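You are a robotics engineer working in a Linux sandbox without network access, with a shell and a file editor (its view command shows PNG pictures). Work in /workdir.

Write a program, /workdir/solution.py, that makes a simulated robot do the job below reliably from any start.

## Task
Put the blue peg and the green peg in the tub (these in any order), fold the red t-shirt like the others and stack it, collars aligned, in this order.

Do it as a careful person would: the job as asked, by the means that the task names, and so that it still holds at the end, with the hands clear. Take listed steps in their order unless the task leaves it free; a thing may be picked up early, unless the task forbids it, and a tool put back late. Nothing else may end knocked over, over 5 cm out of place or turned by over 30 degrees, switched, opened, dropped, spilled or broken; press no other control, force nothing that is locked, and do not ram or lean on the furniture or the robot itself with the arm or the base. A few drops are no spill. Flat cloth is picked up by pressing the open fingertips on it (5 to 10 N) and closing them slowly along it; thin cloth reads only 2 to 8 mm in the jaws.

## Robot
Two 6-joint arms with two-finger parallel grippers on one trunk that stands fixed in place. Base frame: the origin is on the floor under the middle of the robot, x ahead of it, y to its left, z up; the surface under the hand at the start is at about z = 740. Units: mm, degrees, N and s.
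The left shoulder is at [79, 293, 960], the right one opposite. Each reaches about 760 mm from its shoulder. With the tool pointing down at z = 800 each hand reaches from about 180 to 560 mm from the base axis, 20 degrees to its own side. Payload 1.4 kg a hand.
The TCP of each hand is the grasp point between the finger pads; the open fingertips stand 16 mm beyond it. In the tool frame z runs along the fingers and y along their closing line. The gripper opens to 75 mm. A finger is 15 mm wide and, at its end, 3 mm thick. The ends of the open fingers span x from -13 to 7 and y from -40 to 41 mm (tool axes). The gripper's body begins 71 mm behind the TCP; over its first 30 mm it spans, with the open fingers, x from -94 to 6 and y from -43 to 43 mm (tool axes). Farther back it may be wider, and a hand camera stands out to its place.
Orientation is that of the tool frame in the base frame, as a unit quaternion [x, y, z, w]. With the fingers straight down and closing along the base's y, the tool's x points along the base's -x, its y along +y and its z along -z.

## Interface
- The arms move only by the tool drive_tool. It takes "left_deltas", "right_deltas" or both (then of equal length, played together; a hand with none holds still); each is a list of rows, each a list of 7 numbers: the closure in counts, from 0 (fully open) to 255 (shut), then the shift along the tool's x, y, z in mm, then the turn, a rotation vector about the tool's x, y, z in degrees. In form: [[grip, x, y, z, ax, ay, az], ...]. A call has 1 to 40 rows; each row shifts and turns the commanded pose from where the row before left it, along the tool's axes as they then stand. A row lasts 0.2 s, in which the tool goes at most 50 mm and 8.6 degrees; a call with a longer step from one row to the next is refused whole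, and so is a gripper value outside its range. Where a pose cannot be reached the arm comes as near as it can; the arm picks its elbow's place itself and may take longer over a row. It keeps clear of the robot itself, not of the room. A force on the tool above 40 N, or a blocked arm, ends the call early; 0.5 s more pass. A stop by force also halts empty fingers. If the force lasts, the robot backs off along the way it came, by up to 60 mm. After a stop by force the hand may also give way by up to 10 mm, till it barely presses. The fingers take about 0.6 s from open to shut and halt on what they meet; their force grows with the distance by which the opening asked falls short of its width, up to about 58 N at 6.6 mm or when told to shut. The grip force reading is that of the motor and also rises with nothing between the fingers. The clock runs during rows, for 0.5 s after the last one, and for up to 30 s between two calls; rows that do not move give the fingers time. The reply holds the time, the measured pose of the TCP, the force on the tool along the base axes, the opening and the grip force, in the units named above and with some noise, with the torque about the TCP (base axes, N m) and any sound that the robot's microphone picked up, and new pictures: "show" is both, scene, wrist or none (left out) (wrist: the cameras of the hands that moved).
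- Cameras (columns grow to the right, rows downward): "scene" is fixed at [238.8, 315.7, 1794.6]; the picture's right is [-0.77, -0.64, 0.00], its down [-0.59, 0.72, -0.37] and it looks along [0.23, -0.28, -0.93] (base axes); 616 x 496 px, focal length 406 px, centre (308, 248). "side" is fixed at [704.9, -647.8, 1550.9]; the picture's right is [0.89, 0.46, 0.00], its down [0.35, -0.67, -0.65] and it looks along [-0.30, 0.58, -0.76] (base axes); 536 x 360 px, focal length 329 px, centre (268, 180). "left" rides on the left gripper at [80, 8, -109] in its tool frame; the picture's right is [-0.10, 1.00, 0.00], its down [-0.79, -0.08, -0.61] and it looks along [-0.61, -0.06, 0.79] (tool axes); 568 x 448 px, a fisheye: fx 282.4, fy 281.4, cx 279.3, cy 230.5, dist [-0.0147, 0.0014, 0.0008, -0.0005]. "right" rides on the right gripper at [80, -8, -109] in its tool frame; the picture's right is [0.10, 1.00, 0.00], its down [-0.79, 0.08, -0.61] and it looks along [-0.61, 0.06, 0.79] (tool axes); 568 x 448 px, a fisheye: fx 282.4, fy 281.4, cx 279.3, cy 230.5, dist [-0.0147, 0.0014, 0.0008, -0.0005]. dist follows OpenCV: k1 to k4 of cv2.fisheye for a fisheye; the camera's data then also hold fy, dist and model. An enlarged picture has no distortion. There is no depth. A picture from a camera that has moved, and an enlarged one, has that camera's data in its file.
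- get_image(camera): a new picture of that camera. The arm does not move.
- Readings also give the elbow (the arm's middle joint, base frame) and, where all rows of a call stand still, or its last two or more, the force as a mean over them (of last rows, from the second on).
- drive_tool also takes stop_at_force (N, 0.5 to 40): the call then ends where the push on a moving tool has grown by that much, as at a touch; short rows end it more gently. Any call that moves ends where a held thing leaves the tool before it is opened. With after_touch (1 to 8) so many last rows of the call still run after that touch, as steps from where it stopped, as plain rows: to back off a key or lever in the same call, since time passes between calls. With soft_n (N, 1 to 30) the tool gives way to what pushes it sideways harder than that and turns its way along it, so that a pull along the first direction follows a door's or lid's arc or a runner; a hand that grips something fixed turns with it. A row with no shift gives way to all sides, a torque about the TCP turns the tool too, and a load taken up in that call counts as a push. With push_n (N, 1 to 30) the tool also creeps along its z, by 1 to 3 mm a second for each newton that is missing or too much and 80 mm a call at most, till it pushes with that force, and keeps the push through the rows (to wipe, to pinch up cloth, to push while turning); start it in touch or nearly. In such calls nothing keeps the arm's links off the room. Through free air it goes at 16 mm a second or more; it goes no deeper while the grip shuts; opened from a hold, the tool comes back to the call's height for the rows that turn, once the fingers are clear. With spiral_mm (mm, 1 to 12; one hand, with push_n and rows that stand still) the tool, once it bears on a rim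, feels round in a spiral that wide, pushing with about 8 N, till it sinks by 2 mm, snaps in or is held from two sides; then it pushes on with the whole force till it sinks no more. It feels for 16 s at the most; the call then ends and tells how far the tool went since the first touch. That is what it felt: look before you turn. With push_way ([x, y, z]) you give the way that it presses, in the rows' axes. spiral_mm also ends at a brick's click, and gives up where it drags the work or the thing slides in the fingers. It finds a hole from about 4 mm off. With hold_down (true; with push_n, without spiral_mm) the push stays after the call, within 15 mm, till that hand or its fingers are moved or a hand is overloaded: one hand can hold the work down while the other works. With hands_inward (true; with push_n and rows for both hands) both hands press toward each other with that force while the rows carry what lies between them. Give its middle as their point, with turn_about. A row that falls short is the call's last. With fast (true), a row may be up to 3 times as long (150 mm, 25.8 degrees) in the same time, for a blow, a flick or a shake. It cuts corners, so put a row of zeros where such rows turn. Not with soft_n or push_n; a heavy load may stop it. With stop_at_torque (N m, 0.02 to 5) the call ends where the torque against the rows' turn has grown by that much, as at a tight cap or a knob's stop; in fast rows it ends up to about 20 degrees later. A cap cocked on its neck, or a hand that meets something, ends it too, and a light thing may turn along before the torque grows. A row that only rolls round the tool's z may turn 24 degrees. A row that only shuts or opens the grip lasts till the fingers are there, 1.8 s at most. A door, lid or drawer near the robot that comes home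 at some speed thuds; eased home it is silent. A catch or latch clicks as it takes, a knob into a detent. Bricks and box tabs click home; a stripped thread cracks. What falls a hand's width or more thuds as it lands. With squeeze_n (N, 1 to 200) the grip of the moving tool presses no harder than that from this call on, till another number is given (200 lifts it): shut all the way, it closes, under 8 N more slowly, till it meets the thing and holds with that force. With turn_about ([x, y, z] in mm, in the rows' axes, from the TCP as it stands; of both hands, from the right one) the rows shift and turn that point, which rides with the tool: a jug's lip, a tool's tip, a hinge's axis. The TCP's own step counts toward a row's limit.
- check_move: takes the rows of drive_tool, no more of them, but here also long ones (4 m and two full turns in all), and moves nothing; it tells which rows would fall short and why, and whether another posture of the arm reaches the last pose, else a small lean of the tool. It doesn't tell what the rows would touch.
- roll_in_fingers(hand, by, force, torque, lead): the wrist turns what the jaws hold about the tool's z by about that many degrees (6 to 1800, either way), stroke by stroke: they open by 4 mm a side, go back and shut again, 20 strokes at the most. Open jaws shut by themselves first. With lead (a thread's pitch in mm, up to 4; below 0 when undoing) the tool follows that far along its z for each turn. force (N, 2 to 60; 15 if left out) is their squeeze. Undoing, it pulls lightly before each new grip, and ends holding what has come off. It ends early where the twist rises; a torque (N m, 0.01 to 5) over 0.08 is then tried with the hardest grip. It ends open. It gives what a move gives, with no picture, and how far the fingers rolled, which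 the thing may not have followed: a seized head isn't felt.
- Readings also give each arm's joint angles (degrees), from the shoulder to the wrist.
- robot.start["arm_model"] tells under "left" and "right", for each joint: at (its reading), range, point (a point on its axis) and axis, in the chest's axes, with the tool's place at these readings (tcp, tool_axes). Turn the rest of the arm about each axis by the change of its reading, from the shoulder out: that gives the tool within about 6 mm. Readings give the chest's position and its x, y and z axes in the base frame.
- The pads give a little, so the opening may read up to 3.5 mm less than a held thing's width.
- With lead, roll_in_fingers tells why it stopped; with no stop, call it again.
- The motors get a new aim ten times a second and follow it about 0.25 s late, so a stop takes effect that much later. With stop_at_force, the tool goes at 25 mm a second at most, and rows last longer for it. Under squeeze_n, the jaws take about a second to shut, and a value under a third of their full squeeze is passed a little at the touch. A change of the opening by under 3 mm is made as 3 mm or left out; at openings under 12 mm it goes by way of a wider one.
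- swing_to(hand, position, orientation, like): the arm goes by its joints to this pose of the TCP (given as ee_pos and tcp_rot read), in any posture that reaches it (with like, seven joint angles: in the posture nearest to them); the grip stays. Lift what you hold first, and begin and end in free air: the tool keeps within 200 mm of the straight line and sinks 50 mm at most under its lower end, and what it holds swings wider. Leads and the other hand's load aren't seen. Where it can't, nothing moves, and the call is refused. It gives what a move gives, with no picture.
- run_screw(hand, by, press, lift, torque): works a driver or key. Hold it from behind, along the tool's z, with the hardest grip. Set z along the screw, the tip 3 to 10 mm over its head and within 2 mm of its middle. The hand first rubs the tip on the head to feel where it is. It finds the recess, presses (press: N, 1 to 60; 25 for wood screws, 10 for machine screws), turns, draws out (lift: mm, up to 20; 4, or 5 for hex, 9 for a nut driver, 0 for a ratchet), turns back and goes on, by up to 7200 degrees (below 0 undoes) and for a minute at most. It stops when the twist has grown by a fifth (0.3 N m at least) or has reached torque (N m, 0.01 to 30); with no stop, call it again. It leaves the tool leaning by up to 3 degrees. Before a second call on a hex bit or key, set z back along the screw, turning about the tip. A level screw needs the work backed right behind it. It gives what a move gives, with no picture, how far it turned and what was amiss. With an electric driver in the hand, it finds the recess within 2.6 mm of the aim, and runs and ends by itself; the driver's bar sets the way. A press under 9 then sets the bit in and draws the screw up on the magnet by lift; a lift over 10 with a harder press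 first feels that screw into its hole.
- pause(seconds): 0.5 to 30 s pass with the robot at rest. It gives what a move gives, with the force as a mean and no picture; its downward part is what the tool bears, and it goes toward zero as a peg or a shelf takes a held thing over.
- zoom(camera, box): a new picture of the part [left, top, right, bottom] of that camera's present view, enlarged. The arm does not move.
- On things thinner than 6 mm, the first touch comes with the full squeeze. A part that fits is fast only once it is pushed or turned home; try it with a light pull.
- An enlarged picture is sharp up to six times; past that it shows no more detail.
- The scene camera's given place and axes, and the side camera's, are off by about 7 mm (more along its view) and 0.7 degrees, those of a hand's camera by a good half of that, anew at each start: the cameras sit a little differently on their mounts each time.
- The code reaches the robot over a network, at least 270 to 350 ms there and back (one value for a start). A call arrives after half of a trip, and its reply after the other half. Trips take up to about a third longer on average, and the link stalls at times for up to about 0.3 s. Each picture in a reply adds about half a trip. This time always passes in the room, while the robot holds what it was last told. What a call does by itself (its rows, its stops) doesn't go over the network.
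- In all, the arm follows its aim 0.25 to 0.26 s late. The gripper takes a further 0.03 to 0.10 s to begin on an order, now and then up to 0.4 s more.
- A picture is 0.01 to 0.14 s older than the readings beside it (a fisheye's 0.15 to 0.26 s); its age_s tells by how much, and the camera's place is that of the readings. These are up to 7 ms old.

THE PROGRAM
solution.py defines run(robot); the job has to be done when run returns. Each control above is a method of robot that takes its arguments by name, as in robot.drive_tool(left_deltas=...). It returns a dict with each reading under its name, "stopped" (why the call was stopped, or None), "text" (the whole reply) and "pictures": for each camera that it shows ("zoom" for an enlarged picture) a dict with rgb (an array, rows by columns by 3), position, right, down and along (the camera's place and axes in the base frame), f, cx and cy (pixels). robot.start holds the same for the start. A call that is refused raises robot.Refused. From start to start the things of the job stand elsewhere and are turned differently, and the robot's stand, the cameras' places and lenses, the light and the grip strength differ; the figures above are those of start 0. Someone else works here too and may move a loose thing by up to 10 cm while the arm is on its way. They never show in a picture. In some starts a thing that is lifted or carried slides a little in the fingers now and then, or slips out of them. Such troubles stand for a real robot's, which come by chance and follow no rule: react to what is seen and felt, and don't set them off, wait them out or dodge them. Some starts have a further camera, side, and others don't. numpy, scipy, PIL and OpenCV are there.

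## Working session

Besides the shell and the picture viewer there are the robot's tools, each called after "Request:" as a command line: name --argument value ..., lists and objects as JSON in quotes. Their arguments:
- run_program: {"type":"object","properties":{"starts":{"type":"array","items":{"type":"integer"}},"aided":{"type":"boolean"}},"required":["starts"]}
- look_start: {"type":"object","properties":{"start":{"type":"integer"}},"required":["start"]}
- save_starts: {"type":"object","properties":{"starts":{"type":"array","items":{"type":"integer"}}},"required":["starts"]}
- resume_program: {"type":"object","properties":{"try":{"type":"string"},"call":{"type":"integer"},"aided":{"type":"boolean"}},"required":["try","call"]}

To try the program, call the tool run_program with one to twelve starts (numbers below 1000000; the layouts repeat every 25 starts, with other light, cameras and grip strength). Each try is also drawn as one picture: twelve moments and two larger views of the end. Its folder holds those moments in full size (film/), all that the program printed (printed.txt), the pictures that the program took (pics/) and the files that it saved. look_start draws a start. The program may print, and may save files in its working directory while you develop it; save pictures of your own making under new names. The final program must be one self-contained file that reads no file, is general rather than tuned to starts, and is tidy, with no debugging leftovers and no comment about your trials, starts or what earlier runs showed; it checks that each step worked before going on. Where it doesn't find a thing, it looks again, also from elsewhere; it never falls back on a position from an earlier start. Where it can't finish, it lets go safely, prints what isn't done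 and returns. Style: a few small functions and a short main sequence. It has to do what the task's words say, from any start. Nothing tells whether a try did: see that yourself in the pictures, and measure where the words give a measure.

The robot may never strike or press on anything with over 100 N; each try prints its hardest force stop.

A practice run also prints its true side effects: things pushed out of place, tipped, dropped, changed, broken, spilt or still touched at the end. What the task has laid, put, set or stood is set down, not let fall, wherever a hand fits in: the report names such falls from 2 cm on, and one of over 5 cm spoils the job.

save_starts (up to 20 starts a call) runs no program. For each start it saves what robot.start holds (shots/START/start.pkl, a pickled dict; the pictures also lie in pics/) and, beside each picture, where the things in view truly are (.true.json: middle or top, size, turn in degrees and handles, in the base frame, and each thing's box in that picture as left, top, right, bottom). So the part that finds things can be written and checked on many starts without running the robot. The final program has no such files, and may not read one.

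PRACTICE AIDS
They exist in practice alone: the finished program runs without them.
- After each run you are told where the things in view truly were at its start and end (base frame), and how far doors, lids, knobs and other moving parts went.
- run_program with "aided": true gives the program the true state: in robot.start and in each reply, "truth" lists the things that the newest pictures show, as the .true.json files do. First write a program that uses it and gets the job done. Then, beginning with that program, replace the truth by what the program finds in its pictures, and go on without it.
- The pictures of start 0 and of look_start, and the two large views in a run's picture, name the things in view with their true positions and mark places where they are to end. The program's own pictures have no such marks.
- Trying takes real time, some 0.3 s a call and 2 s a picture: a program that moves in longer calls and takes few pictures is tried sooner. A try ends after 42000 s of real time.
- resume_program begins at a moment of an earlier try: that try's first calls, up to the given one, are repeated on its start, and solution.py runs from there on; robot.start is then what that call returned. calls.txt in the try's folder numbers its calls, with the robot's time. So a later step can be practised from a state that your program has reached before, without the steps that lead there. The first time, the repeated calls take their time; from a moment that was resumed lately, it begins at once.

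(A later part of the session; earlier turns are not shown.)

```bash
cd /workdir/dev && cat core.py
```

```text
import cv2
import numpy as np
from scipy.ndimage import map_coordinates
from scipy.optimize import least_squares
from scipy.spatial import cKDTree
from scipy.spatial.transform import Rotation

TABLE = 740.0
CLOTH = TABLE + 4.0
UP = np.array([0.0, 0.0, 1.0])
SIDE = {"left": 1, "right": -1}
JOINTS = [0, 1, 3, 4, 5, 6]
FRICTION_LAG = np.radians([0.1, 1.45, 1.0, 1.7, 1.0, 1.0])
STEADY_SAG = np.radians([0.0, 0.05, 0.3, 0.0, 0.0, 0.0])
STIFFNESS = np.array([80.0, 80.0, 80.0, 10.0, 10.0, 10.0]) * 1000  # N mm / rad
FINGERTIP = np.array([0.0, 0.0, 16.0])
OPEN, SHUT = 75.0, 0.0


class Trouble(Exception):
    """A step did not work."""


def spin(vector):
    return Rotation.from_rotvec(vector).as_matrix()


def turn_between(a, b):
    return Rotation.from_matrix(a.T @ b).as_rotvec()


def along(degrees):
    return np.array([np.cos(np.radians(degrees)), np.sin(np.radians(degrees))])


def bearing(vector):
    return np.degrees(np.arctan2(vector[1], vector[0]))


def wrap(degrees, period=360):
    return (degrees + period / 2) % period - period / 2


def at(xy, z):
    return np.array([xy[0], xy[1], z], float)


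def attitude(yaw, pitch=0.0, roll=0.0):
    """Fingers down, leaning by pitch towards yaw and by roll to the left of it."""
    lean = Rotation.from_euler("ZXY", [yaw, roll, -pitch], degrees=True)
    return lean.as_matrix() @ np.diag([-1.0, 1.0, -1.0])


class Arm:
    """Kinematics of one arm, with what is known of its errors and of its present command."""

    def __init__(self, name, start):
        model, chest = start["arm_model"][name], np.array(start["chest position"])
        self.name = name
        self.zero = np.radians(model["at"])[JOINTS]
        self.limits = np.radians(model["range"])[JOINTS]
        self.points = np.array(model["point"])[JOINTS] + chest
        axes = np.array(model["axis"])[JOINTS]
        self.axes = axes / np.linalg.norm(axes, axis=1, keepdims=True)
        self.tcp = np.array(model["tcp"]) + chest
        self.frame = Rotation.from_matrix(np.array(model["tool_axes"]).T).as_matrix()
        self.base = self.points[0, :2]
        self.joint_error, self.tool_error = np.zeros(6), np.zeros(3)
        self.read(start)
        self.restart(self.reading, OPEN)

    def read(self, reply):
        self.q = np.radians(reply[self.name + "_joint angles"])[JOINTS]
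        self.width = reply[self.name + "_grip_width"]
        self.reading = (np.array(reply[self.name + "_ee_pos"]),
                        Rotation.from_quat(reply[self.name + "_tcp_rot"]).as_matrix())

    def restart(self, command, gap):
        """Go on from where the arm stands, under the given commanded TCP pose."""
        self.command, self.lead = command, np.zeros(6)
        tip, frame = self.pose()
        self.goal = dict(tip=tip, frame=frame, gap=gap, press=0.0)

    def chain(self, q):
        turns = spin(self.axes * (q - self.zero)[:, None])
        frame, shift, points, axes = np.eye(3), np.zeros(3), [], []
        for point, axis, turn in zip(self.points, self.axes, turns):
            points.append(frame @ point + shift)
            axes.append(frame @ axis)
            shift = shift + frame @ (point - turn @ point)
            frame = frame @ turn
        return frame @ self.tcp + shift, frame @ self.frame, np.array(points), np.array(axes)

    def forward(self, q):
        """True fingertip place, tool axes and Jacobian at these joint readings."""
        tcp, frame, points, axes = self.chain(q + self.joint_error)
        tip = tcp + frame @ (FINGERTIP + self.tool_error)
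        return tip, frame, np.vstack([np.cross(axes, tip - points).T, axes.T])

    def pose(self):
        return self.forward(self.q)[:2]

    def inverse(self, tip, frame, q=None):
        """Joint readings that bring the fingertips nearest to the pose, and the miss in mm."""
        q = self.zero if q is None else q
        weight = np.array([1, 1, 1, 200, 200, 200])
        for _ in range(40):
            here, axes, jacobian = self.forward(q)
            miss = np.r_[tip - here, axes @ turn_between(axes, frame)] * weight
            if np.abs(miss).max() < 0.1:
                break
            jacobian = jacobian * weight[:, None]
            step = np.linalg.solve(jacobian.T @ jacobian + 100 * np.eye(6), jacobian.T @ miss)
            q = np.clip(q + step * min(1, 0.4 / np.abs(step).max()), *self.limits.T)
        return q, np.linalg.norm(miss)

    def reaches(self, tip, frame, elbow=32):
        q, miss = self.inverse(tip, frame)
        room = np.minimum(q - self.limits[:, 0], self.limits[:, 1] - q)
        return miss < 1 and q[2] > np.radians(elbow) and room.min() > np.radians(3)

    def least_pitch(self, tips, yaw, roll=0.0, least=0, most=48):
        """The smallest lean with which all these places are in easy reach, else None."""
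        for pitch in range(least, most + 1, 2):
            if all(self.reaches(tip, attitude(yaw, pitch, roll)) for tip in tips):
                return pitch
        return None

    def commands(self, goals):
        """TCP poses to command so that the soft, sticky joints follow these goals."""
        q, poses = self.q, []
        for goal in goals:
            target, miss = self.inverse(goal["tip"], goal["frame"], q)
            if miss > 5 or target[2] < np.radians(20):
                raise Trouble(f"the {self.name} hand cannot reach {goal['tip'].round()}")
            travel = target - q
            share = np.minimum(1, (travel / np.radians(0.4)) ** 2)
            self.lead = self.lead + share * (FRICTION_LAG * np.sign(travel) - self.lead)
            q = target
            push = -goal["press"] * self.forward(q)[2][2] / STIFFNESS
            poses.append(self.chain(np.clip(q + self.lead - STEADY_SAG + push, *self.limits.T))[:2])
        return poses


def blend(a, b, share):
    goal = {key: a[key] + (b[key] - a[key]) * share for key in ("tip", "gap", "press")}
    return dict(goal, frame=a["frame"] @ spin(turn_between(a["frame"], b["frame"]) * share))


class Rig:
    """The robot, driven by fingertip goals in the calibrated frame."""

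    def __init__(self, robot):
        self.robot = robot
        self.arms = {name: Arm(name, robot.start) for name in SIDE}
        self.left, self.right = self.arms["left"], self.arms["right"]
        self.scene = robot.start["pictures"].get("scene") or robot.get_image(camera="scene")["pictures"]["scene"]
        self.scene_error = np.zeros(6)
        self.parked = set()

    def take(self, reply):
        for arm in self.arms.values():
            arm.read(reply)
        self.reply = reply
        return reply

    def move(self, routes, step=35.0, **options):
        """Lead each arm through its keys (changes of tip, frame, gap, press; rows), in step."""
        goals, last = {arm: [] for arm in routes}, {arm: arm.goal for arm in routes}
        for keys in zip(*routes.values()):
            ends = {arm: {**last[arm], "rows": 1, **key} for arm, key in zip(routes, keys)}
            count = max(max(end["rows"], np.linalg.norm(end["tip"] - last[arm]["tip"]) / end.get("step", step),
                            np.degrees(np.linalg.norm(turn_between(last[arm]["frame"], end["frame"]))) / 6.5)
                        for arm, end in ends.items())
            count = int(np.ceil(count))
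            for arm, end in ends.items():
                goals[arm] += [blend(last[arm], end, (i + 1) / count) for i in range(count)]
                last[arm] = goals[arm][-1]
        poses = {arm: arm.commands(goals[arm]) for arm in routes}
        for arm in routes:
            arm.goal = last[arm]
        return self.play(poses, goals, options)

    def play(self, poses, goals, options):
        rows = {arm: [] for arm in poses}
        for i in range(len(next(iter(poses.values())))):
            parts = max(max(np.linalg.norm(poses[arm][i][0] - arm.command[0]) / 49,
                            np.degrees(np.linalg.norm(turn_between(arm.command[1], poses[arm][i][1]))) / 8.5, 1)
                        for arm in poses)
            parts = int(np.ceil(parts))
            for arm in poses:
                (place, frame), (end, end_frame) = arm.command, poses[arm][i]
                turn = turn_between(frame, end_frame) / parts
                grip = int(round(255 * (1 - goals[arm][i]["gap"] / OPEN)))
                for k in range(parts):
                    shift = (frame @ spin(turn * k)).T @ (end - place) / parts
                    rows[arm].append([grip, *shift.tolist(), *np.degrees(turn).tolist()])
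                arm.command = poses[arm][i]
                self.parked.discard(arm)
        total = len(next(iter(rows.values())))
        for first in range(0, total, 40):
            deltas = {arm.name + "_deltas": rows[arm][first:first + 40] for arm in rows}
            reply = self.take(self.robot.drive_tool(**deltas, **(options if first + 40 >= total else {})))
            if reply["stopped"]:
                for arm in rows:
                    arm.restart(arm.reading, arm.goal["gap"])
                raise Trouble(reply["stopped"])
            if "out of reach" in reply["text"]:
                for arm in rows:
                    self.swing(arm, *arm.pose())
                raise Trouble("a hand fell short of its way")
        return reply

    def swing(self, arm, tip, frame):
        tcp, axes = arm.chain(arm.inverse(tip, frame)[0])[:2]
        self.take(self.robot.swing_to(hand=arm.name, position=tcp.tolist(),
                                      orientation=Rotation.from_matrix(axes).as_quat().tolist()))
        arm.restart((tcp, axes), arm.goal["gap"])
        self.parked.discard(arm)

    def park(self, *arms):
        """Swing the arms out to the sides, clear of the scene camera's view of the table."""
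        for arm in arms or self.arms.values():
            if arm not in self.parked:
                side = SIDE[arm.name]
                self.swing(arm, at(arm.base + 300 * along(80 * side), 960), attitude(80 * side))
                self.parked.add(arm)

    def look(self, centre, radius):
        """An enlarged scene picture of the table round this place."""
        corners = [at(centre + radius * along(a), TABLE) for a in range(0, 360, 30)]
        pixels = project(self.scene, np.array(corners))
        size = np.array(self.scene["rgb"].shape[1::-1])
        box = np.r_[np.clip(pixels.min(0), 0, size - 20), np.clip(pixels.max(0), 20, size)]
        picture = self.robot.zoom(camera="scene", box=[int(b) for b in box])["pictures"]["zoom"]
        return shifted(picture, self.scene_error[:3], spin(self.scene_error[3:]))

    def hand_view(self, arm):
        """The newest picture of a hand camera, with the camera's calibrated place."""
        picture = self.reply["pictures"][arm.name]
        return mounted(picture, arm, arm.reading, arm.q)


# ---------------------------------------------------------------- cameras

def shifted(picture, shift, turn):
    axes = {key: turn @ np.array(picture[key]) for key in ("right", "down", "along")}
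    return {**picture, **axes, "position": picture["position"] + shift}


def mounted(picture, arm, reading, q):
    tip, frame, _ = arm.forward(q)
    turn = frame @ reading[1].T
    place = tip - frame @ FINGERTIP + turn @ (picture["position"] - reading[0])
    return shifted(picture, place - picture["position"], turn)


def project(picture, points):
    offset = points - picture["position"]
    x, y, z = (offset @ picture[key] for key in ("right", "down", "along"))
    if picture.get("model") == "fisheye":
        radius = np.hypot(x, y) + 1e-9
        angle = np.arctan2(radius, z)
        z = radius / (angle * np.polyval([*picture["dist"][::-1], 1], angle ** 2))
    return np.stack([picture["cx"] + picture["f"] * x / z,
                     picture["cy"] + picture.get("fy", picture["f"]) * y / z], -1)


def rays(picture, pixels):
    x = (pixels[:, 0] - picture["cx"]) / picture["f"]
    y = (pixels[:, 1] - picture["cy"]) / picture.get("fy", picture["f"])
    z = np.ones_like(x)
    if picture.get("model") == "fisheye":
        angle = radius = np.hypot(x, y) + 1e-9
        for _ in range(4):
            angle = radius / np.polyval([*picture["dist"][::-1], 1], angle ** 2)
        z = radius / np.tan(angle)
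    directions = np.c_[x, y, z] @ np.array([picture["right"], picture["down"], picture["along"]])
    return directions / np.linalg.norm(directions, axis=1, keepdims=True)


def on_plane(picture, pixels, height):
    directions = rays(picture, pixels)
    drop = np.minimum(directions[:, 2:], -1e-3)
    return (picture["position"] + directions * (height - picture["position"][2]) / drop)[:, :2]


def redness(picture):
    r, g, b = cv2.split(cv2.GaussianBlur(picture["rgb"].astype(np.float32), (0, 0), 0.8) + 4)
    return (r - np.maximum(g, 0.8 * b)) / (r + g) - np.maximum(0, (g - b) / (r + g))


def contours(mask):
    found = cv2.findContours(mask.astype(np.uint8), cv2.RETR_EXTERNAL, cv2.CHAIN_APPROX_NONE)[0]
    return [c[:, 0].astype(float) for c in sorted(found, key=cv2.contourArea, reverse=True)]


def red_contour(picture):
    found = contours(redness(picture) > 0.24)
    if not found:
        raise Trouble("the red t-shirt is not in view")
    return found[0]


def area(outline):
    return cv2.contourArea(outline.astype(np.float32))


def centroid(outline):
    m = cv2.moments(outline.astype(np.float32))
    return np.array([m["m10"], m["m01"]]) / m["m00"]


class Frame:
    """Plane coordinates: u along the heading, v to the left of it."""

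    def __init__(self, origin, yaw):
        self.origin, self.yaw = np.array(origin, float), yaw
        self.axes = np.array([along(yaw), along(yaw + 90)])

    def local(self, points):
        return (points - self.origin) @ self.axes.T

    def world(self, u, v):
        return self.origin + np.array([u, v]) @ self.axes


def mirror_axis(outline):
    """Frame at the centroid of an outline, along its best axis of symmetry."""
    centre, tree = centroid(outline), cKDTree(outline)

    def misfit(yaw):
        frame = Frame(centre, yaw)
        return tree.query(centre + frame.local(outline[::4]) * [1, -1] @ frame.axes)[0].mean()

    rough = min(range(-90, 90, 3), key=misfit)
    return Frame(centre, min(np.arange(rough - 3, rough + 3, 0.2), key=misfit))


def flat_shirt(outline):
    """Frame of a flat shirt (origin at the collar, u to the hem), with its outline in it."""
    frame = mirror_axis(outline)
    u, v = frame.local(outline).T
    if u[np.abs(v).argmax()] > 0:
        frame, u = Frame(frame.origin, wrap(frame.yaw + 180)), -u
    frame = Frame(frame.world(u.min(), 0), frame.yaw)
    return frame, frame.local(outline)


# ---------------------------------------------------------------- calibration

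def edge_pixels(picture):
    """Points of the shirt's outline where it borders on bare table."""
    pixels = red_contour(picture)
    cols, rows = pixels.astype(int).T
    down, right = np.gradient(cv2.GaussianBlur(redness(picture), (0, 0), 1.5))
    outward = -np.c_[right[rows, cols], down[rows, cols]]
    outward /= np.linalg.norm(outward, axis=1, keepdims=True) + 1e-9
    size = np.array(picture["rgb"].shape[1::-1])
    beyond = np.clip(pixels + 5 * outward, 0, size - 1).astype(int)
    r, g, b = cv2.GaussianBlur(picture["rgb"], (0, 0), 1)[beyond[:, 1], beyond[:, 0]].astype(float).T
    clear = (r > 55) & (r > 1.03 * b) & (r < 1.5 * g) & (pixels.min(1) > 5) & ((size - pixels).min(1) > 6)
    return (pixels + 0.5 * outward)[clear]


def fit_errors(rig, overview, views):
    """Fit camera and joint errors so that all pictures agree on the shirt's outline."""
    margin = 150
    mask = np.zeros(np.add(overview["rgb"].shape[:2], 2 * margin), np.uint8)
    cv2.fillPoly(mask, [red_contour(overview).astype(np.int32) + margin], 1)
    distance = cv2.distanceTransform(1 - mask, cv2.DIST_L2, 5) - cv2.distanceTransform(mask, cv2.DIST_L2, 5)
    distance = cv2.GaussianBlur(distance - 0.5 * np.sign(distance), (0, 0), 1)
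    distance *= (overview["position"][2] - TABLE) / overview["f"]
    spread = np.r_[5, 5, 8, np.radians([0.5] * 3), np.tile(np.r_[np.radians([0.5, 1, 1, 2, 2, 2]), 6, 6, 6], 2)]

    def residuals(x, scale):
        errors = x * spread
        rig.scene_error = errors[:6]
        for arm, own in zip(rig.arms.values(), errors[6:].reshape(2, 9)):
            arm.joint_error, arm.tool_error = own[:6], own[6:]
        scene, misses = shifted(overview, errors[:3], spin(errors[3:6])), []
        for arm, reading, q, picture, pixels, weights in views:
            points = on_plane(mounted(picture, arm, reading, q), pixels, CLOTH)
            seen = project(scene, np.c_[points, np.full(len(points), CLOTH)]) + margin
            misses.append(weights * map_coordinates(distance, seen.T[::-1], order=1, mode="nearest"))
        misses = np.concatenate(misses)
        return np.r_[np.sign(misses) * scale * np.sqrt(np.log1p((misses / scale) ** 2)) / 3, x]

    x = np.zeros(len(spread))
    for scale in (6.0, 1.5):
        x = least_squares(residuals, x, args=(scale,), max_nfev=12).x
    return 3 * np.median(np.abs(residuals(x, 1e3)[:-len(x)]))


def calibrate(rig):
    rig.park()
    overview = rig.look(np.array([440.0, 0.0]), 400)
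    shirt, _ = flat_shirt(on_plane(overview, red_contour(overview), CLOTH))
    views = []
    for arm in rig.arms.values():
        side = SIDE[arm.name]
        rig.swing(arm, at(arm.base + [320, 0], 920), attitude(0))
        for u, v, z, yaw in ((200, 230, 850, 0), (350, 130, 810, 0), (230, 30, 810, -20),
                             (130, -140, 810, -55), (70, 70, 830, -80), (120, 170, 880, -40)):
            tip = at(shirt.world(u, v * side), z)
            pitch = arm.least_pitch([tip], yaw * side, least=6)
            if pitch is None:
                continue
            rig.move({arm: [dict(tip=tip, frame=attitude(yaw * side, pitch)), dict(rows=2)]}, show="wrist")
            picture = rig.reply["pictures"][arm.name]
            pixels = edge_pixels(picture)[::5]
            steepness = -rays(picture, pixels)[:, 2]
            pixels, steepness = pixels[steepness > 0.2], steepness[steepness > 0.2]
            blur = (picture["position"][2] - TABLE) / steepness ** 2 / picture["f"]
            views.append((arm, arm.reading, arm.q, picture, pixels, 1 / (1 + blur)))
        rig.park(arm)
    return fit_errors(rig, overview, views)


def follow(frame, marks, outline):
    """Move the frame so that the marks (in its coordinates) lie on the outline again."""
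    tree = cKDTree(outline)

    def misses(x):
        moved = Frame(frame.origin + x[:2], frame.yaw + x[2] / 4)
        return np.r_[tree.query(moved.origin + marks @ moved.axes, k=2)[0].mean(1), 0.05 * x]

    x = np.zeros(3)
    for scale in (10.0, 2.0):
        x = least_squares(misses, x + 1e-3, loss="cauchy", f_scale=scale, x_scale=5, diff_step=None).x
    return Frame(frame.origin + x[:2], frame.yaw + x[2] / 4)
```

```bash
cd /workdir/dev && cat dbg.py cloth.py
```

```text
# ---- development helpers
import os,time,pickle
np.set_printoptions(precision=1,suppress=True,linewidth=200)
T0=time.time()
def say(*a):
    with open('log.txt','a') as f: print(f'[{time.time()-T0:5.0f}]',*a,file=f)
_move=Rig.move
def _logged(self,routes,step=35.0,tag='',**o):
    try: return _move(self,routes,step,**o)
    finally:
        r=self.reply
        odd=[l for l in r['text'].split('\n') if not l.startswith(('time_s','left_','right_','chest','left joints','right joints'))]
        if odd: say('TEXT',odd)
        for arm in routes:
            tip,fr=arm.pose()
            say(f"{r['time_s']:6.1f}",tag,arm.name[0],'goal',arm.goal['tip'],'off',tip-arm.goal['tip'],'rot',np.degrees(turn_between(arm.goal['frame'],fr)),'F',np.array(r[arm.name+'_wrist_force']),'w',arm.width,r['stopped'] or '')
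Rig.move=_logged
SIDECAM={}
def side_view(rig,c,rad,name=None):
    if 'p' not in SIDECAM:
        try: SIDECAM['p']=rig.robot.start['pictures'].get('side') or rig.robot.get_image(camera='side')['pictures']['side']
        except Exception: SIDECAM['p']=rig.scene
    p=SIDECAM['p'];px=project(p,np.array([at(np.array(c[:2])+rad*along(a),z) for a in range(0,360,30) for z in (740,740+rad/2)]))
    size=np.array(p['rgb'].shape[1::-1]);box=np.r_[np.clip(px.min(0),0,size-20),np.clip(px.max(0),20,size)]
    return rig.robot.zoom(camera='scene' if p is rig.scene else 'side',box=[int(b) for b in box])['pictures']['zoom']
def ortho(p,z,c,rad,name,s=1.0):
    xs=np.arange(c[0]+rad,c[0]-rad,-s);ys=np.arange(c[1]+rad,c[1]-rad,-s)
    X=np.stack([*np.meshgrid(xs,ys,indexing='ij'),np.full((len(xs),len(ys)),z)],-1);uv=project(p,X).astype(np.float32)
    im=cv2.remap(np.ascontiguousarray(p['rgb'][:,:,::-1]),uv[...,0],uv[...,1],cv2.INTER_LINEAR)
    for x in range(0,1000,50):
        for y in range(-1000,1000,50): cv2.circle(im,(int((ys[0]-y)/s),int((xs[0]-x)/s)),1,(255,255,0) if x%100 or y%100 else (0,255,255),-1)
    cv2.imwrite(name+'.png',im)
def dump(rig,name,**extra):
    st=dict(scene_error=rig.scene_error.tolist(),arms={n:(a.joint_error.tolist(),a.tool_error.tolist(),a.command[0].tolist(),a.command[1].tolist(),float(a.goal['gap'])) for n,a in rig.arms.items()},parked=[a.name for a in rig.parked],t=rig.reply['time_s'],**extra)
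    with open('state_'+name+'.txt','w') as f: f.write(repr(st))
def restore(rig,st):
    rig.scene_error=np.array(st['scene_error'])
    for n,a in rig.arms.items():
        j,t,p,R,g=st['arms'][n];a.joint_error=np.array(j);a.tool_error=np.array(t);a.restart((np.array(p),np.array(R)),g)
    rig.parked={rig.arms[n] for n in st['parked']};rig.reply=rig.robot.start

def start_no(): return int(os.getcwd().split('start')[-1].split('_')[0])
def snap(rig,name,c,rad=300):
    rig.park(); p=rig.look(np.array(c),rad+40); ortho(p,CLOTH+4,c,rad,name,rad/300); side_view(rig,c,rad); return p

def run(robot):
    import traceback
    try: experiment(robot)
    except Exception: say('FAILED',traceback.format_exc()[-600:])

# ---------------------------------------------------------------- cloth

WIDTH = 189.0
PILE = 782.0


def unit(vector):
    return vector / np.linalg.norm(vector)


def landmarks(local):
    u, v = local[:, 0], np.abs(local[:, 1])
    length = np.median(u[(u > 0.9 * u.max()) & (v < 120)])
    half = np.median(v[(u > 0.6 * length) & (u < 0.9 * length)])
    sleeve = np.c_[u, v][v > half + 15]
    upper, lower = sleeve[sleeve[:, 1].argmax()], sleeve[(sleeve @ [1, 0.3]).argmax()]
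    return length, half, upper, lower


def approach(rig, arm, xy):
    """Bring a parked arm over the table, short of a place."""
    if arm in rig.parked:
        heading = bearing(xy - arm.base)
        reach = np.clip(np.linalg.norm(xy - arm.base), 300, 380)
        rig.swing(arm, at(arm.base + reach * along(heading), 900), attitude(heading))


def retreat(rig, *arms):
    routes = {}
    for arm in arms:
        offset = arm.goal["tip"][:2] - arm.base
        reach, heading = np.clip(np.linalg.norm(offset), 280, 400), bearing(offset)
        if len(arms) > 1:
            heading = np.clip(heading, -20, 20)
        routes[arm] = [dict(tip=at(arm.base + reach * along(heading), 880), frame=attitude(heading))]
    rig.move(routes, step=45, tag='retreat')
    rig.park(*arms)


def tilted(frame, outward, degrees):
    """The tool leant over so that its fingers point in, against the outward direction."""
    return spin(np.cross(at(outward, 0), UP) * -np.radians(degrees)) @ frame


def jaw_goal(inner, outward, frame, gap, floor, thick, most):
    """One fingertip on the cloth at inner, the other one on the floor outward of it."""
    tilt = min(np.degrees(np.arcsin(min(1, thick / max(gap, 1)))), most)
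    reach = at(outward * np.cos(np.radians(tilt)), -np.sin(np.radians(tilt))) * gap / 2
    tip = at(inner + reach[:2], floor - reach[2] + 7 * abs(frame[2, 0]))
    return dict(tip=tip, frame=tilted(frame, outward, tilt), gap=gap)


def pinch(rig, grips, gap=62.0, press=2.0, thick=0.0, most=0.0, floor=TABLE + 2):
    """grips: arm -> (inner finger's place, outward direction, frame)."""
    def goals(gap, lift=0.0, **more):
        return {arm: jaw_goal(*grip, gap, floors[arm] + lift, thick, most) | more for arm, grip in grips.items()}

    def go(*stages, **options):
        rig.move({arm: [stage[arm] for stage in stages] for arm in grips}, **options)

    floors = dict.fromkeys(grips, floor)
    for arm, grip in grips.items():
        approach(rig, arm, grip[0])
    go(goals(gap, 55), goals(gap, 22), tag='hover')
    go(goals(gap, step=8), goals(gap, press=5.0, rows=2), tag='feel', show='wrist')
    floors = {arm: floor + np.clip(arm.pose()[0][2] - arm.goal["tip"][2], -8, 8) for arm in grips}
    go(*[goals(gap * share, press=press) for share in np.linspace(7 / 8, 0, 8)], goals(0, rows=2), goals(0, press=0.0),
       tag='shut', show='wrist')
    return all(arm.width > 1.2 for arm in grips)


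def grip_edges(rig, edges, bite=42.0, gap=62.0, **options):
    """edges: arm -> (place on the cloth's edge, outward direction, frame). Gives the depth of the grip."""
    for _ in range(3):
        if pinch(rig, {arm: (edge - bite * out, out, frame) for arm, (edge, out, frame) in edges.items()}, gap, **options):
            return bite
        say('MISSED')
        rig.move({arm: [dict(gap=30.0, rows=2), dict(tip=arm.goal["tip"] + UP * 30)] for arm in edges})
        bite, gap = bite + 7, min(gap + 7, OPEN)
    raise Trouble("the cloth would not be pinched")


def arc(start, end, rise, first, last, count=10):
    keys = []
    for share in np.linspace(0, 1, count + 1)[1:]:
        tip = start + (end - start) * (1 - np.cos(np.pi * share)) / 2 + UP * rise * np.sin(np.pi * share)
        keys.append(dict(tip=tip, frame=first @ spin(turn_between(first, last) * share), step=25))
    return keys


def let_go(rig, wipes, gap=26.0, rise=4.0):
    """Open, and stroke the gathered edge flat along the given way."""
    routes = {}
    for arm, wipe in wipes.items():
        end = arm.goal["tip"] + at(wipe, rise)
        back = unit(arm.base - end[:2]) * 30
        routes[arm] = [dict(gap=gap, rows=2), dict(rows=2), dict(tip=end, step=12), dict(tip=end + at(back / 3, 25), step=15),
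                       dict(tip=end + at(back, 55))]
    rig.move(routes, tag='release')


def yellowness(picture):
    r, g, b = cv2.split(cv2.GaussianBlur(picture["rgb"].astype(np.float32), (0, 0), 0.8) + 4)
    return (np.minimum(r, 1.3 * g) - b) / (r + b)


def box_frame(outline, yaw):
    """Centre frame and size of the smallest rectangle round an outline, headed near yaw."""
    centre, size, turn = cv2.minAreaRect(outline.astype(np.float32))
    frame = Frame(centre, yaw + wrap(turn - yaw, 90))
    return frame, np.ptp(frame.local(outline), axis=0)
```

```bash
cd /workdir/dev && cat e10.py; cat mk.sh rep.sh sheet.py a5.py; ls
```

```text
class Shirt:
    def __init__(self,rig):
        p=rig.look(np.array([440.,0]),400); self.frame,self.flat=flat_shirt(on_plane(p,red_contour(p),CLOTH))
        self.length,self.half,self.upper,self.lower=landmarks(self.flat); self.folded=[]; self.n=0
        self.outline=self.frame.origin+self.flat@self.frame.axes
        say(self.frame.origin,self.frame.yaw,self.length,self.half,self.upper,self.lower)
    def marks(self):
        u,v=self.flat.T
        keep=((u<30)&(abs(v)<62))|((u>self.length-10)&(abs(v)<50))
        if len(self.folded)<2: return self.flat[keep|(v*self.folded[0]<0)][::2]
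        return np.r_[self.flat[keep][::2],self.edge[::2]]
    def look(self,rig):
        p=snap(rig,'o%d'%self.n,self.frame.world(225,0),270); self.outline=on_plane(p,red_contour(p),CLOTH+2)
        self.frame=follow(self.frame,self.marks(),self.outline); l=self.frame.local(self.outline)
        if len(self.folded)==1: self.edge=l[(l[:,1]*self.folded[0]>50)&(l[:,0]>40)&(l[:,0]<self.length-30)]
        say('LOOK',self.frame.origin,round(self.frame.yaw,1),*[np.array([int((s*l[abs(l[:,0]-u)<4,1]).max()) for u in (35,100,160,220,280,340,400,425)]) for s in (1,-1)])
        dump(rig,'o%d'%self.n); self.n+=1

def fold_sleeve(rig,sh,s,arm,P):
    W=lambda u,v: sh.frame.world(u,v*s); D=lambda d: W(*d)-W(0,0); vf=WIDTH/2
    mid=(sh.upper+sh.lower)/2; e=unit(sh.lower-sh.upper); n=np.array([-e[1],e[0]]); n*=np.sign(n[1]); a=bearing(n)
    lo=sh.frame.local(sh.outline)*[1,s]; k=lo[lo[:,1].argmax()]
    f0=attitude(sh.frame.yaw+s*(a-90)); f1=attitude(sh.frame.yaw-s*(a-90))
    g=mid-n*grip_edges(rig,{arm:(W(*(mid+k-sh.upper)),D(n),f0)})
    rig.move({arm:arc(arm.goal['tip'],at(W(g[0],2*vf-g[1]+P['short']),CLOTH+14),0.85*(g[1]-vf),f0,f1)},tag='sleeve',show='wrist')
    let_go(rig,{arm:D(n*[1,-1])*P['wipe']}); retreat(rig,arm)

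def fold_hem(rig,sh,s,arm,P):
    W=lambda u,v: sh.frame.world(u,v*s); D=lambda d: W(*d)-W(0,0); vf=WIDTH/2
    lo=sh.frame.local(sh.outline)*[1,s]; lo=lo[lo[:,0]>250]; k=lo[(lo@[0.6,1.]).argmax()]
    def side_point(d):
        c=lo[abs(np.linalg.norm(lo-k,axis=1)-d)<4]; return c[(c@[-1,0.3]).argmax()]
    E=side_point(P['back']); e=unit(side_point(15)-side_point(65)); turn=np.clip(bearing(e)*0.6,-5,20); n=along(90+turn)
    yaw0=sh.frame.yaw+s*turn; say('corner',k,E,bearing(e))
    p0=arm.least_pitch([at(W(*(E-42*n)),CLOTH),at(W(*E),CLOTH+50)],yaw0) or 46
    end=W(sh.length-P['back'],2*vf-(sh.half-42)-P['more']); yaw1=sh.frame.yaw-s*10
    p1=arm.least_pitch([at(end+D([0,-P['wipe']]),CLOTH+20)],yaw1) or 46; say('pitch',p0,p1)
    f0,f1=attitude(yaw0,p0),attitude(yaw1,max(p0,p1))
    grip_edges(rig,{arm:(W(*E),D(n),f0)})
    rig.move({arm:arc(arm.goal['tip'],at(end,CLOTH+12),P['rise'],f0,f1,8)},tag='hem',show='wrist')
    let_go(rig,{arm:D([0,-P['wipe']])},rise=P['wrise']); retreat(rig,arm)

def packet(rig,name,c,yaw,z=TABLE+14):
    p=snap(rig,name,c,200); o=on_plane(p,red_contour(p),z); f,size=box_frame(o,yaw); say('PACKET',f.origin,round(f.yaw,1),size,'fill',round(area(o)/size.prod(),2)); dump(rig,name)
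    return f,size


def fold_collar(rig,sh,P):
    F=sh.frame; lo=F.local(sh.outline); arms=list(rig.arms.values())
    V={a:(lo[(lo[:,0]>35)&(lo[:,0]<60),1]*SIDE[a.name]).max()-P['margin'] for a in arms}
    ue={a:lo[abs(lo[:,1]-V[a]*SIDE[a.name])<4,0].min() for a in arms}; say('shoulders',np.array(list(ue.values())),np.array(list(V.values())))
    fr=lambda a,pitch,roll=0: attitude(F.yaw-90*SIDE[a.name],pitch,roll*SIDE[a.name])
    for a in arms: approach(rig,a,F.world(100,230*SIDE[a.name]))
    rig.move({a:[dict(tip=at(F.world(60,100*SIDE[a.name]),840),frame=fr(a,24))] for a in arms})
    bite=grip_edges(rig,{a:(F.world(ue[a],V[a]*SIDE[a.name]),-F.axes[0],fr(a,24)) for a in arms},bite=P['cbite'],gap=P['cbite']+14)
    ug=np.mean(list(ue.values()))+bite
    key=lambda a,u,h,pitch,roll=0: dict(tip=at(F.world(u+ue[a]+bite-ug,(V[a]+P['spread'])*SIDE[a.name]),TABLE+h),frame=fr(a,pitch,roll),step=25)
    rig.move({a:[key(a,ug,60,24),key(a,ug-10,P['h'],30)] for a in arms},tag='lift'); side_view(rig,F.world(150,0),330)
    p=rig.look(F.world(280,0),220); l=F.local(on_plane(p,red_contour(p),CLOTH)); hem=l[abs(l[:,1])<50,0].max(); say('hem',hem)
    r=sh.length/2-ug+P['over']; uf=hem-sh.length/2; b=P['bulge']
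    K={a:[key(a,uf+r*np.sin(t)*(1-b*np.sin(2*t)),30+(r-22)*np.cos(t)*(1-b*np.sin(2*t)),30-6*t/1.57,P['croll']*t/1.57) for t in np.linspace(0.2,np.pi/2,7)] for a in arms}
    rig.move(K,tag='lay',show='wrist')
    let_go(rig,{a:np.zeros(2) for a in arms},rise=0); retreat(rig,*arms)


def lean(out,tilt,roll=0.0):
    return tilted(attitude(wrap(bearing(out)+90,180)),out,tilt)@spin([0,0,-np.sign(out[1])*np.radians(roll)])

def scoop_goal(xy,floor,out,tilt,gap,held=None,**more):
    t=np.radians(tilt); g=gap if held is None else held
    return dict(tip=at(xy,floor+3*np.sin(t))+at(-out*np.cos(t),np.sin(t))*g/2,frame=lean(out,tilt),gap=gap,**more)

def scoop(rig,edges,depth,tilt,gap,held,clear):
    floors=dict.fromkeys(edges,TABLE)
    def G(s,z,gap=gap,**m): return {a:scoop_goal(E-out*s,floors[a]+z,out,tilt,gap,**m) for a,(E,out) in edges.items()}
    def go(*st,**o): rig.move({a:[g[a] for g in st] for a in edges},**o)
    for a,(E,out) in edges.items(): approach(rig,a,E+out*120+[50,0])
    go(G(-20,90),G(-20,20),G(-20,0,step=8),G(-20,0,press=4.,rows=2),tag='feel',show='wrist')
    floors={a:TABLE+np.clip(a.pose()[0][2]-a.goal['tip'][2],-8,12) for a in edges}
    go(G(-20,10,press=0.),G(-16,clear,step=4),G(depth,clear,step=7),G(depth,clear),tag='slide',show='wrist')
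    go(G(depth,clear,0.,held=held,rows=6),G(depth,clear,0.,held=held,rows=3),tag='shut',show='wrist',squeeze_n=25)

def scoop_collar(rig,sh,P):
    F=sh.frame; lo=F.local(sh.outline); arms=list(rig.arms.values()); us=P['us']; depth=P['cdepth']
    V={a:(lo[abs(lo[:,0]-us)<8,1]*SIDE[a.name]).max() for a in arms}; say('shoulders',np.array(list(V.values())))
    out=lambda a,splay: along(F.yaw+SIDE[a.name]*(90-splay))
    scoop(rig,{a:(F.world(us+5,V[a]*SIDE[a.name]),out(a,15)) for a in arms},depth,66,40.,5,P['clear'])
    key=lambda a,u,h,tilt,roll,splay: dict(tip=at(F.world(u,(V[a]-depth+P['spread'])*SIDE[a.name]),TABLE+h),frame=lean(out(a,splay),tilt,roll),step=25)
    rig.move({a:[key(a,us,50,66,15,15),key(a,us,P['h'],66,70,10)] for a in arms},tag='lift',show='wrist'); side_view(rig,F.world(150,0),330)
    p=rig.look(F.world(280,0),220); l=F.local(on_plane(p,red_contour(p),CLOTH)); hem=l[abs(l[:,1])<50,0].max(); say('hem',hem)
    r=sh.length/2-us+P['over']; uf=hem-sh.length/2; b=P['bulge']
    K={a:[key(a,uf+r*np.sin(t)*(1-b*np.sin(2*t)),30+(r-22)*np.cos(t)*(1-b*np.sin(2*t)),66-21*(t/1.57)**2,70+(P['roll']-70)*t/1.57,10*(1-t/1.57)) for t in np.linspace(0.2,np.pi/2,7)] for a in arms}
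    rig.move(K,tag='lay',show='wrist'); side_view(rig,F.world(150,0),250)
    rig.move({a:[dict(gap=24.,rows=2),dict(rows=2),dict(tip=a.goal['tip']-a.goal['frame'][:,2]*45,step=12),dict(tip=a.goal['tip']-a.goal['frame'][:,2]*100+UP*30),dict(frame=lean(out(a,0),30))] for a in arms},tag='release',squeeze_n=200)
    retreat(rig,*arms)

def carry(rig,f,size,pile,P):
    a=rig.right; d=P['d']; depth=P['depth']; tilt=P['tilt']; n0=-f.axes[1]; n1=-pile.axes[1]; E=f.world(d,-size[1]/2)
    scoop(rig,{a:(E,n0)},depth,tilt,50.,10,P['clear'])
    start=E-n0*depth; r=size[1]-depth; end=pile.world(d,-size[1]/2+depth); H=P['H']; edge=end-n1*r
    last=max(t for t in range(15,46,3) if t==15 or all(a.reaches(at(end+n1*k,z),lean(n1,t)) for k,z in ((0,PILE+10),(55,PILE+15),(30,PILE+70))))
    B=[start,start+n0*50,edge-n1*70,edge]; K=[scoop_goal(start+n0*8,TABLE+30,n0,tilt,0.,10,step=12)]
    for t in np.linspace(0,1,7)[1:]:
        xy=(1-t)**3*B[0]+3*t*(1-t)**2*B[1]+3*t*t*(1-t)*B[2]+t**3*B[3]; n=unit(n0*(1-t)+n1*t)
        K.append(scoop_goal(xy,np.interp(t,[0,.5,1],[775,PILE+H*0.55,PILE+H*0.85]),n,tilt+(P['top']-tilt)*t,0.,10,step=20))
    rig.move({a:K},tag='drag',show='wrist'); rig.look(pile.origin+[0,100],250)
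    K=[scoop_goal(edge+n1*r*np.cos(t),PILE+20+(H-20)*np.sin(t)/np.sin(1.28)*(1-P['cb']*np.sin(2*t)),n1,last+(P['top']-last)*t/1.28,0.,10,step=15) for t in np.linspace(1.28,0,8)]
    rig.move({a:K[:3]},tag='lay',show='wrist'); rig.look(pile.origin+[0,50],220); side_view(rig,pile.origin+[0,50],250)
    rig.move({a:K[3:]},tag='lay',show='wrist'); rig.look(pile.origin,200)
    rig.move({a:[scoop_goal(end,PILE+10,n1,last,0.,10,step=8),scoop_goal(end,PILE+10,n1,last,32.,rows=3),dict(rows=2),scoop_goal(end+n1*(depth+12),PILE+12,n1,last,32.,step=10),dict(tip=at(end+n1*30,860),frame=lean(n1,0))]},tag='release',squeeze_n=200)
    retreat(rig,a)

def experiment(robot):
    rig=Rig(robot); V=start_no()//25%8
    P=dict(order='hs',short=15,wipe=35,wrise=10,back=75,more=-2,rise=55,cbite=42,h=255,croll=-15,margin=13,spread=8,bulge=0.1,over=5,
           C='pinch',us=42,cdepth=28,roll=112,d=-15,depth=36,tilt=68,clear=1.,H=145,top=30,cb=0.05)
    P.update([{},dict(back=95,C='scoop',H=125),dict(back=95,more=6,croll=-22,h=275,H=165,clear=0.),dict(more=6,C='scoop',spread=3,top=45,clear=0.),
              dict(back=85,wipe=45,wrise=14,C='scoop',us=34,roll=100,cdepth=34,H=110,clear=2.),dict(back=85,rise=80,cbite=38,h=275,spread=12,H=145,top=45,d=0),
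              dict(back=115,more=6,C='scoop',spread=12,h=235,d=-30),dict(back=75,more=-8,wipe=50,croll=-22,h=275,bulge=0.03,H=155,top=20)][V])
    say('fit',calibrate(rig),P); dump(rig,'cal'); sh=Shirt(rig)
    p=rig.look(np.array([320.,-410]),260); pile,size=box_frame(on_plane(p,contours(yellowness(p)>0.28)[0],PILE-6),5); say('pile',pile.origin,pile.yaw,size)
    for s,arm in ((1,rig.left),(-1,rig.right)):
        sh.folded.append(s)
        for part in P['order']:
            (fold_sleeve if part=='s' else fold_hem)(rig,sh,s,arm,P); sh.look(rig)
    (fold_collar if P['C']=='pinch' else scoop_collar)(rig,sh,P)
    f,size=packet(rig,'o4',sh.frame.world(170,0),sh.frame.yaw)
    carry(rig,f,size,pile,P)
    packet(rig,'o5',pile.origin,pile.yaw,PILE+12)
#!/bin/bash
cd /workdir/dev; cat core.py "$@" > ../solution.py; python3 -m py_compile ../solution.py; date
#!/bin/bash
cd /workdir; n=$(ls runs | tail -1 | cut -c1-3); pat=${1:-'MISS|PACKET|Trouble:|Error'}
for d in $(ls -d runs/${n}_* | sort -V); do echo "== $d"; grep LOOK $d/log.txt | tail -1 | cut -c8-190; grep -E "$pat" $d/log.txt | cut -c8-170; done
import sys,glob,cv2,numpy as np,os
# sheet.py cols width glob...   (globs relative to /workdir/runs; 'L' = last run number)
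cols=int(sys.argv[1]);W=int(sys.argv[2]);last=sorted(os.listdir('/workdir/runs'))[-1][:3]
fs=[]
for g in sys.argv[3:]:
    g,*sl=g.split('@');f=sorted(glob.glob('/workdir/runs/'+(last+g[1:] if g[0]=='L' else g)))
    fs+=eval('f['+sl[0]+']') if sl else f
I=[cv2.imread(f) for f in fs];H=int(W*np.median([i.shape[0]/i.shape[1] for i in I]));O=[]
for f,i in zip(fs,I):
    s=min(W/i.shape[1],H/i.shape[0]);i=cv2.resize(i,None,fx=s,fy=s,interpolation=cv2.INTER_AREA)[:H,:W]
    i=cv2.copyMakeBorder(i,0,H-i.shape[0],0,W-i.shape[1],0);cv2.putText(i,f.split('runs/')[1].replace('pics/','').replace('_start','s')[:-4],(3,14),0,.5,(0,255,255),1);O.append(i)
while len(O)%cols:O.append(O[0]*0)
cv2.imwrite('/workdir/m0.png',np.vstack([np.hstack(O[k:k+cols]) for k in range(0,len(O),cols)]));print(len(fs))
import sys,glob,json,re
sys.path.insert(0,'/workdir/dev')
from core import *
np.set_printoptions(precision=0,suppress=True,linewidth=200)
def load(f,err=np.zeros(6)):
    j=json.load(open(f[:-4]+'.json')); p={k:(np.array(v) if isinstance(v,list) else v) for k,v in j.items()}; p['rgb']=cv2.imread(f)[:,:,::-1]
    return shifted(p,err[:3],spin(err[3:]))
if __name__=='__main__':
  for d in sorted(glob.glob('/workdir/runs/'+sys.argv[1]+'_*')):
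    err=np.array(eval(open(d+'/state_cal.txt').read())['scene_error'])
    P=[load(f,err) for f in sorted(glob.glob(d+'/pics/*zoom.png'))]; P=[p for p in P if np.linalg.norm(p['position']-P[0]['position'])<30]
    sh,loc=flat_shirt(on_plane(P[1],red_contour(P[1]),CLOTH)); L=loc[:,0].max(); print(d[-9:]); f=sh
    for i,p in enumerate(P[2:]):
        o=on_plane(p,red_contour(p),CLOTH+2); u,v=loc.T
        keep=((u<40)&(abs(v)<60))|((u>L-12)&(abs(v)<60))
        if i<2: keep|=v<0
        f=follow(f,loc[keep][::2],o); l=f.local(o)
        print(i,sh.local(f.origin),round(f.yaw-sh.yaw,1),*[np.array([ (s*l[abs(l[:,0]-u)<4,1]).max() for u in (35,100,160,220,280,340,400,430)]) for s in (1,-1)])
a1.py
a2.py
a3.py
a3.txt
a4.py
a5.py
cloth.py
core.py
dbg.py
e1.py
e10.py
e2.py
e3.py
e4.py
e5.py
e6.py
e7.py
e8.py
e9.py
kin.py
lib.py
mk.sh
rep.sh
sheet.py
view.py
```

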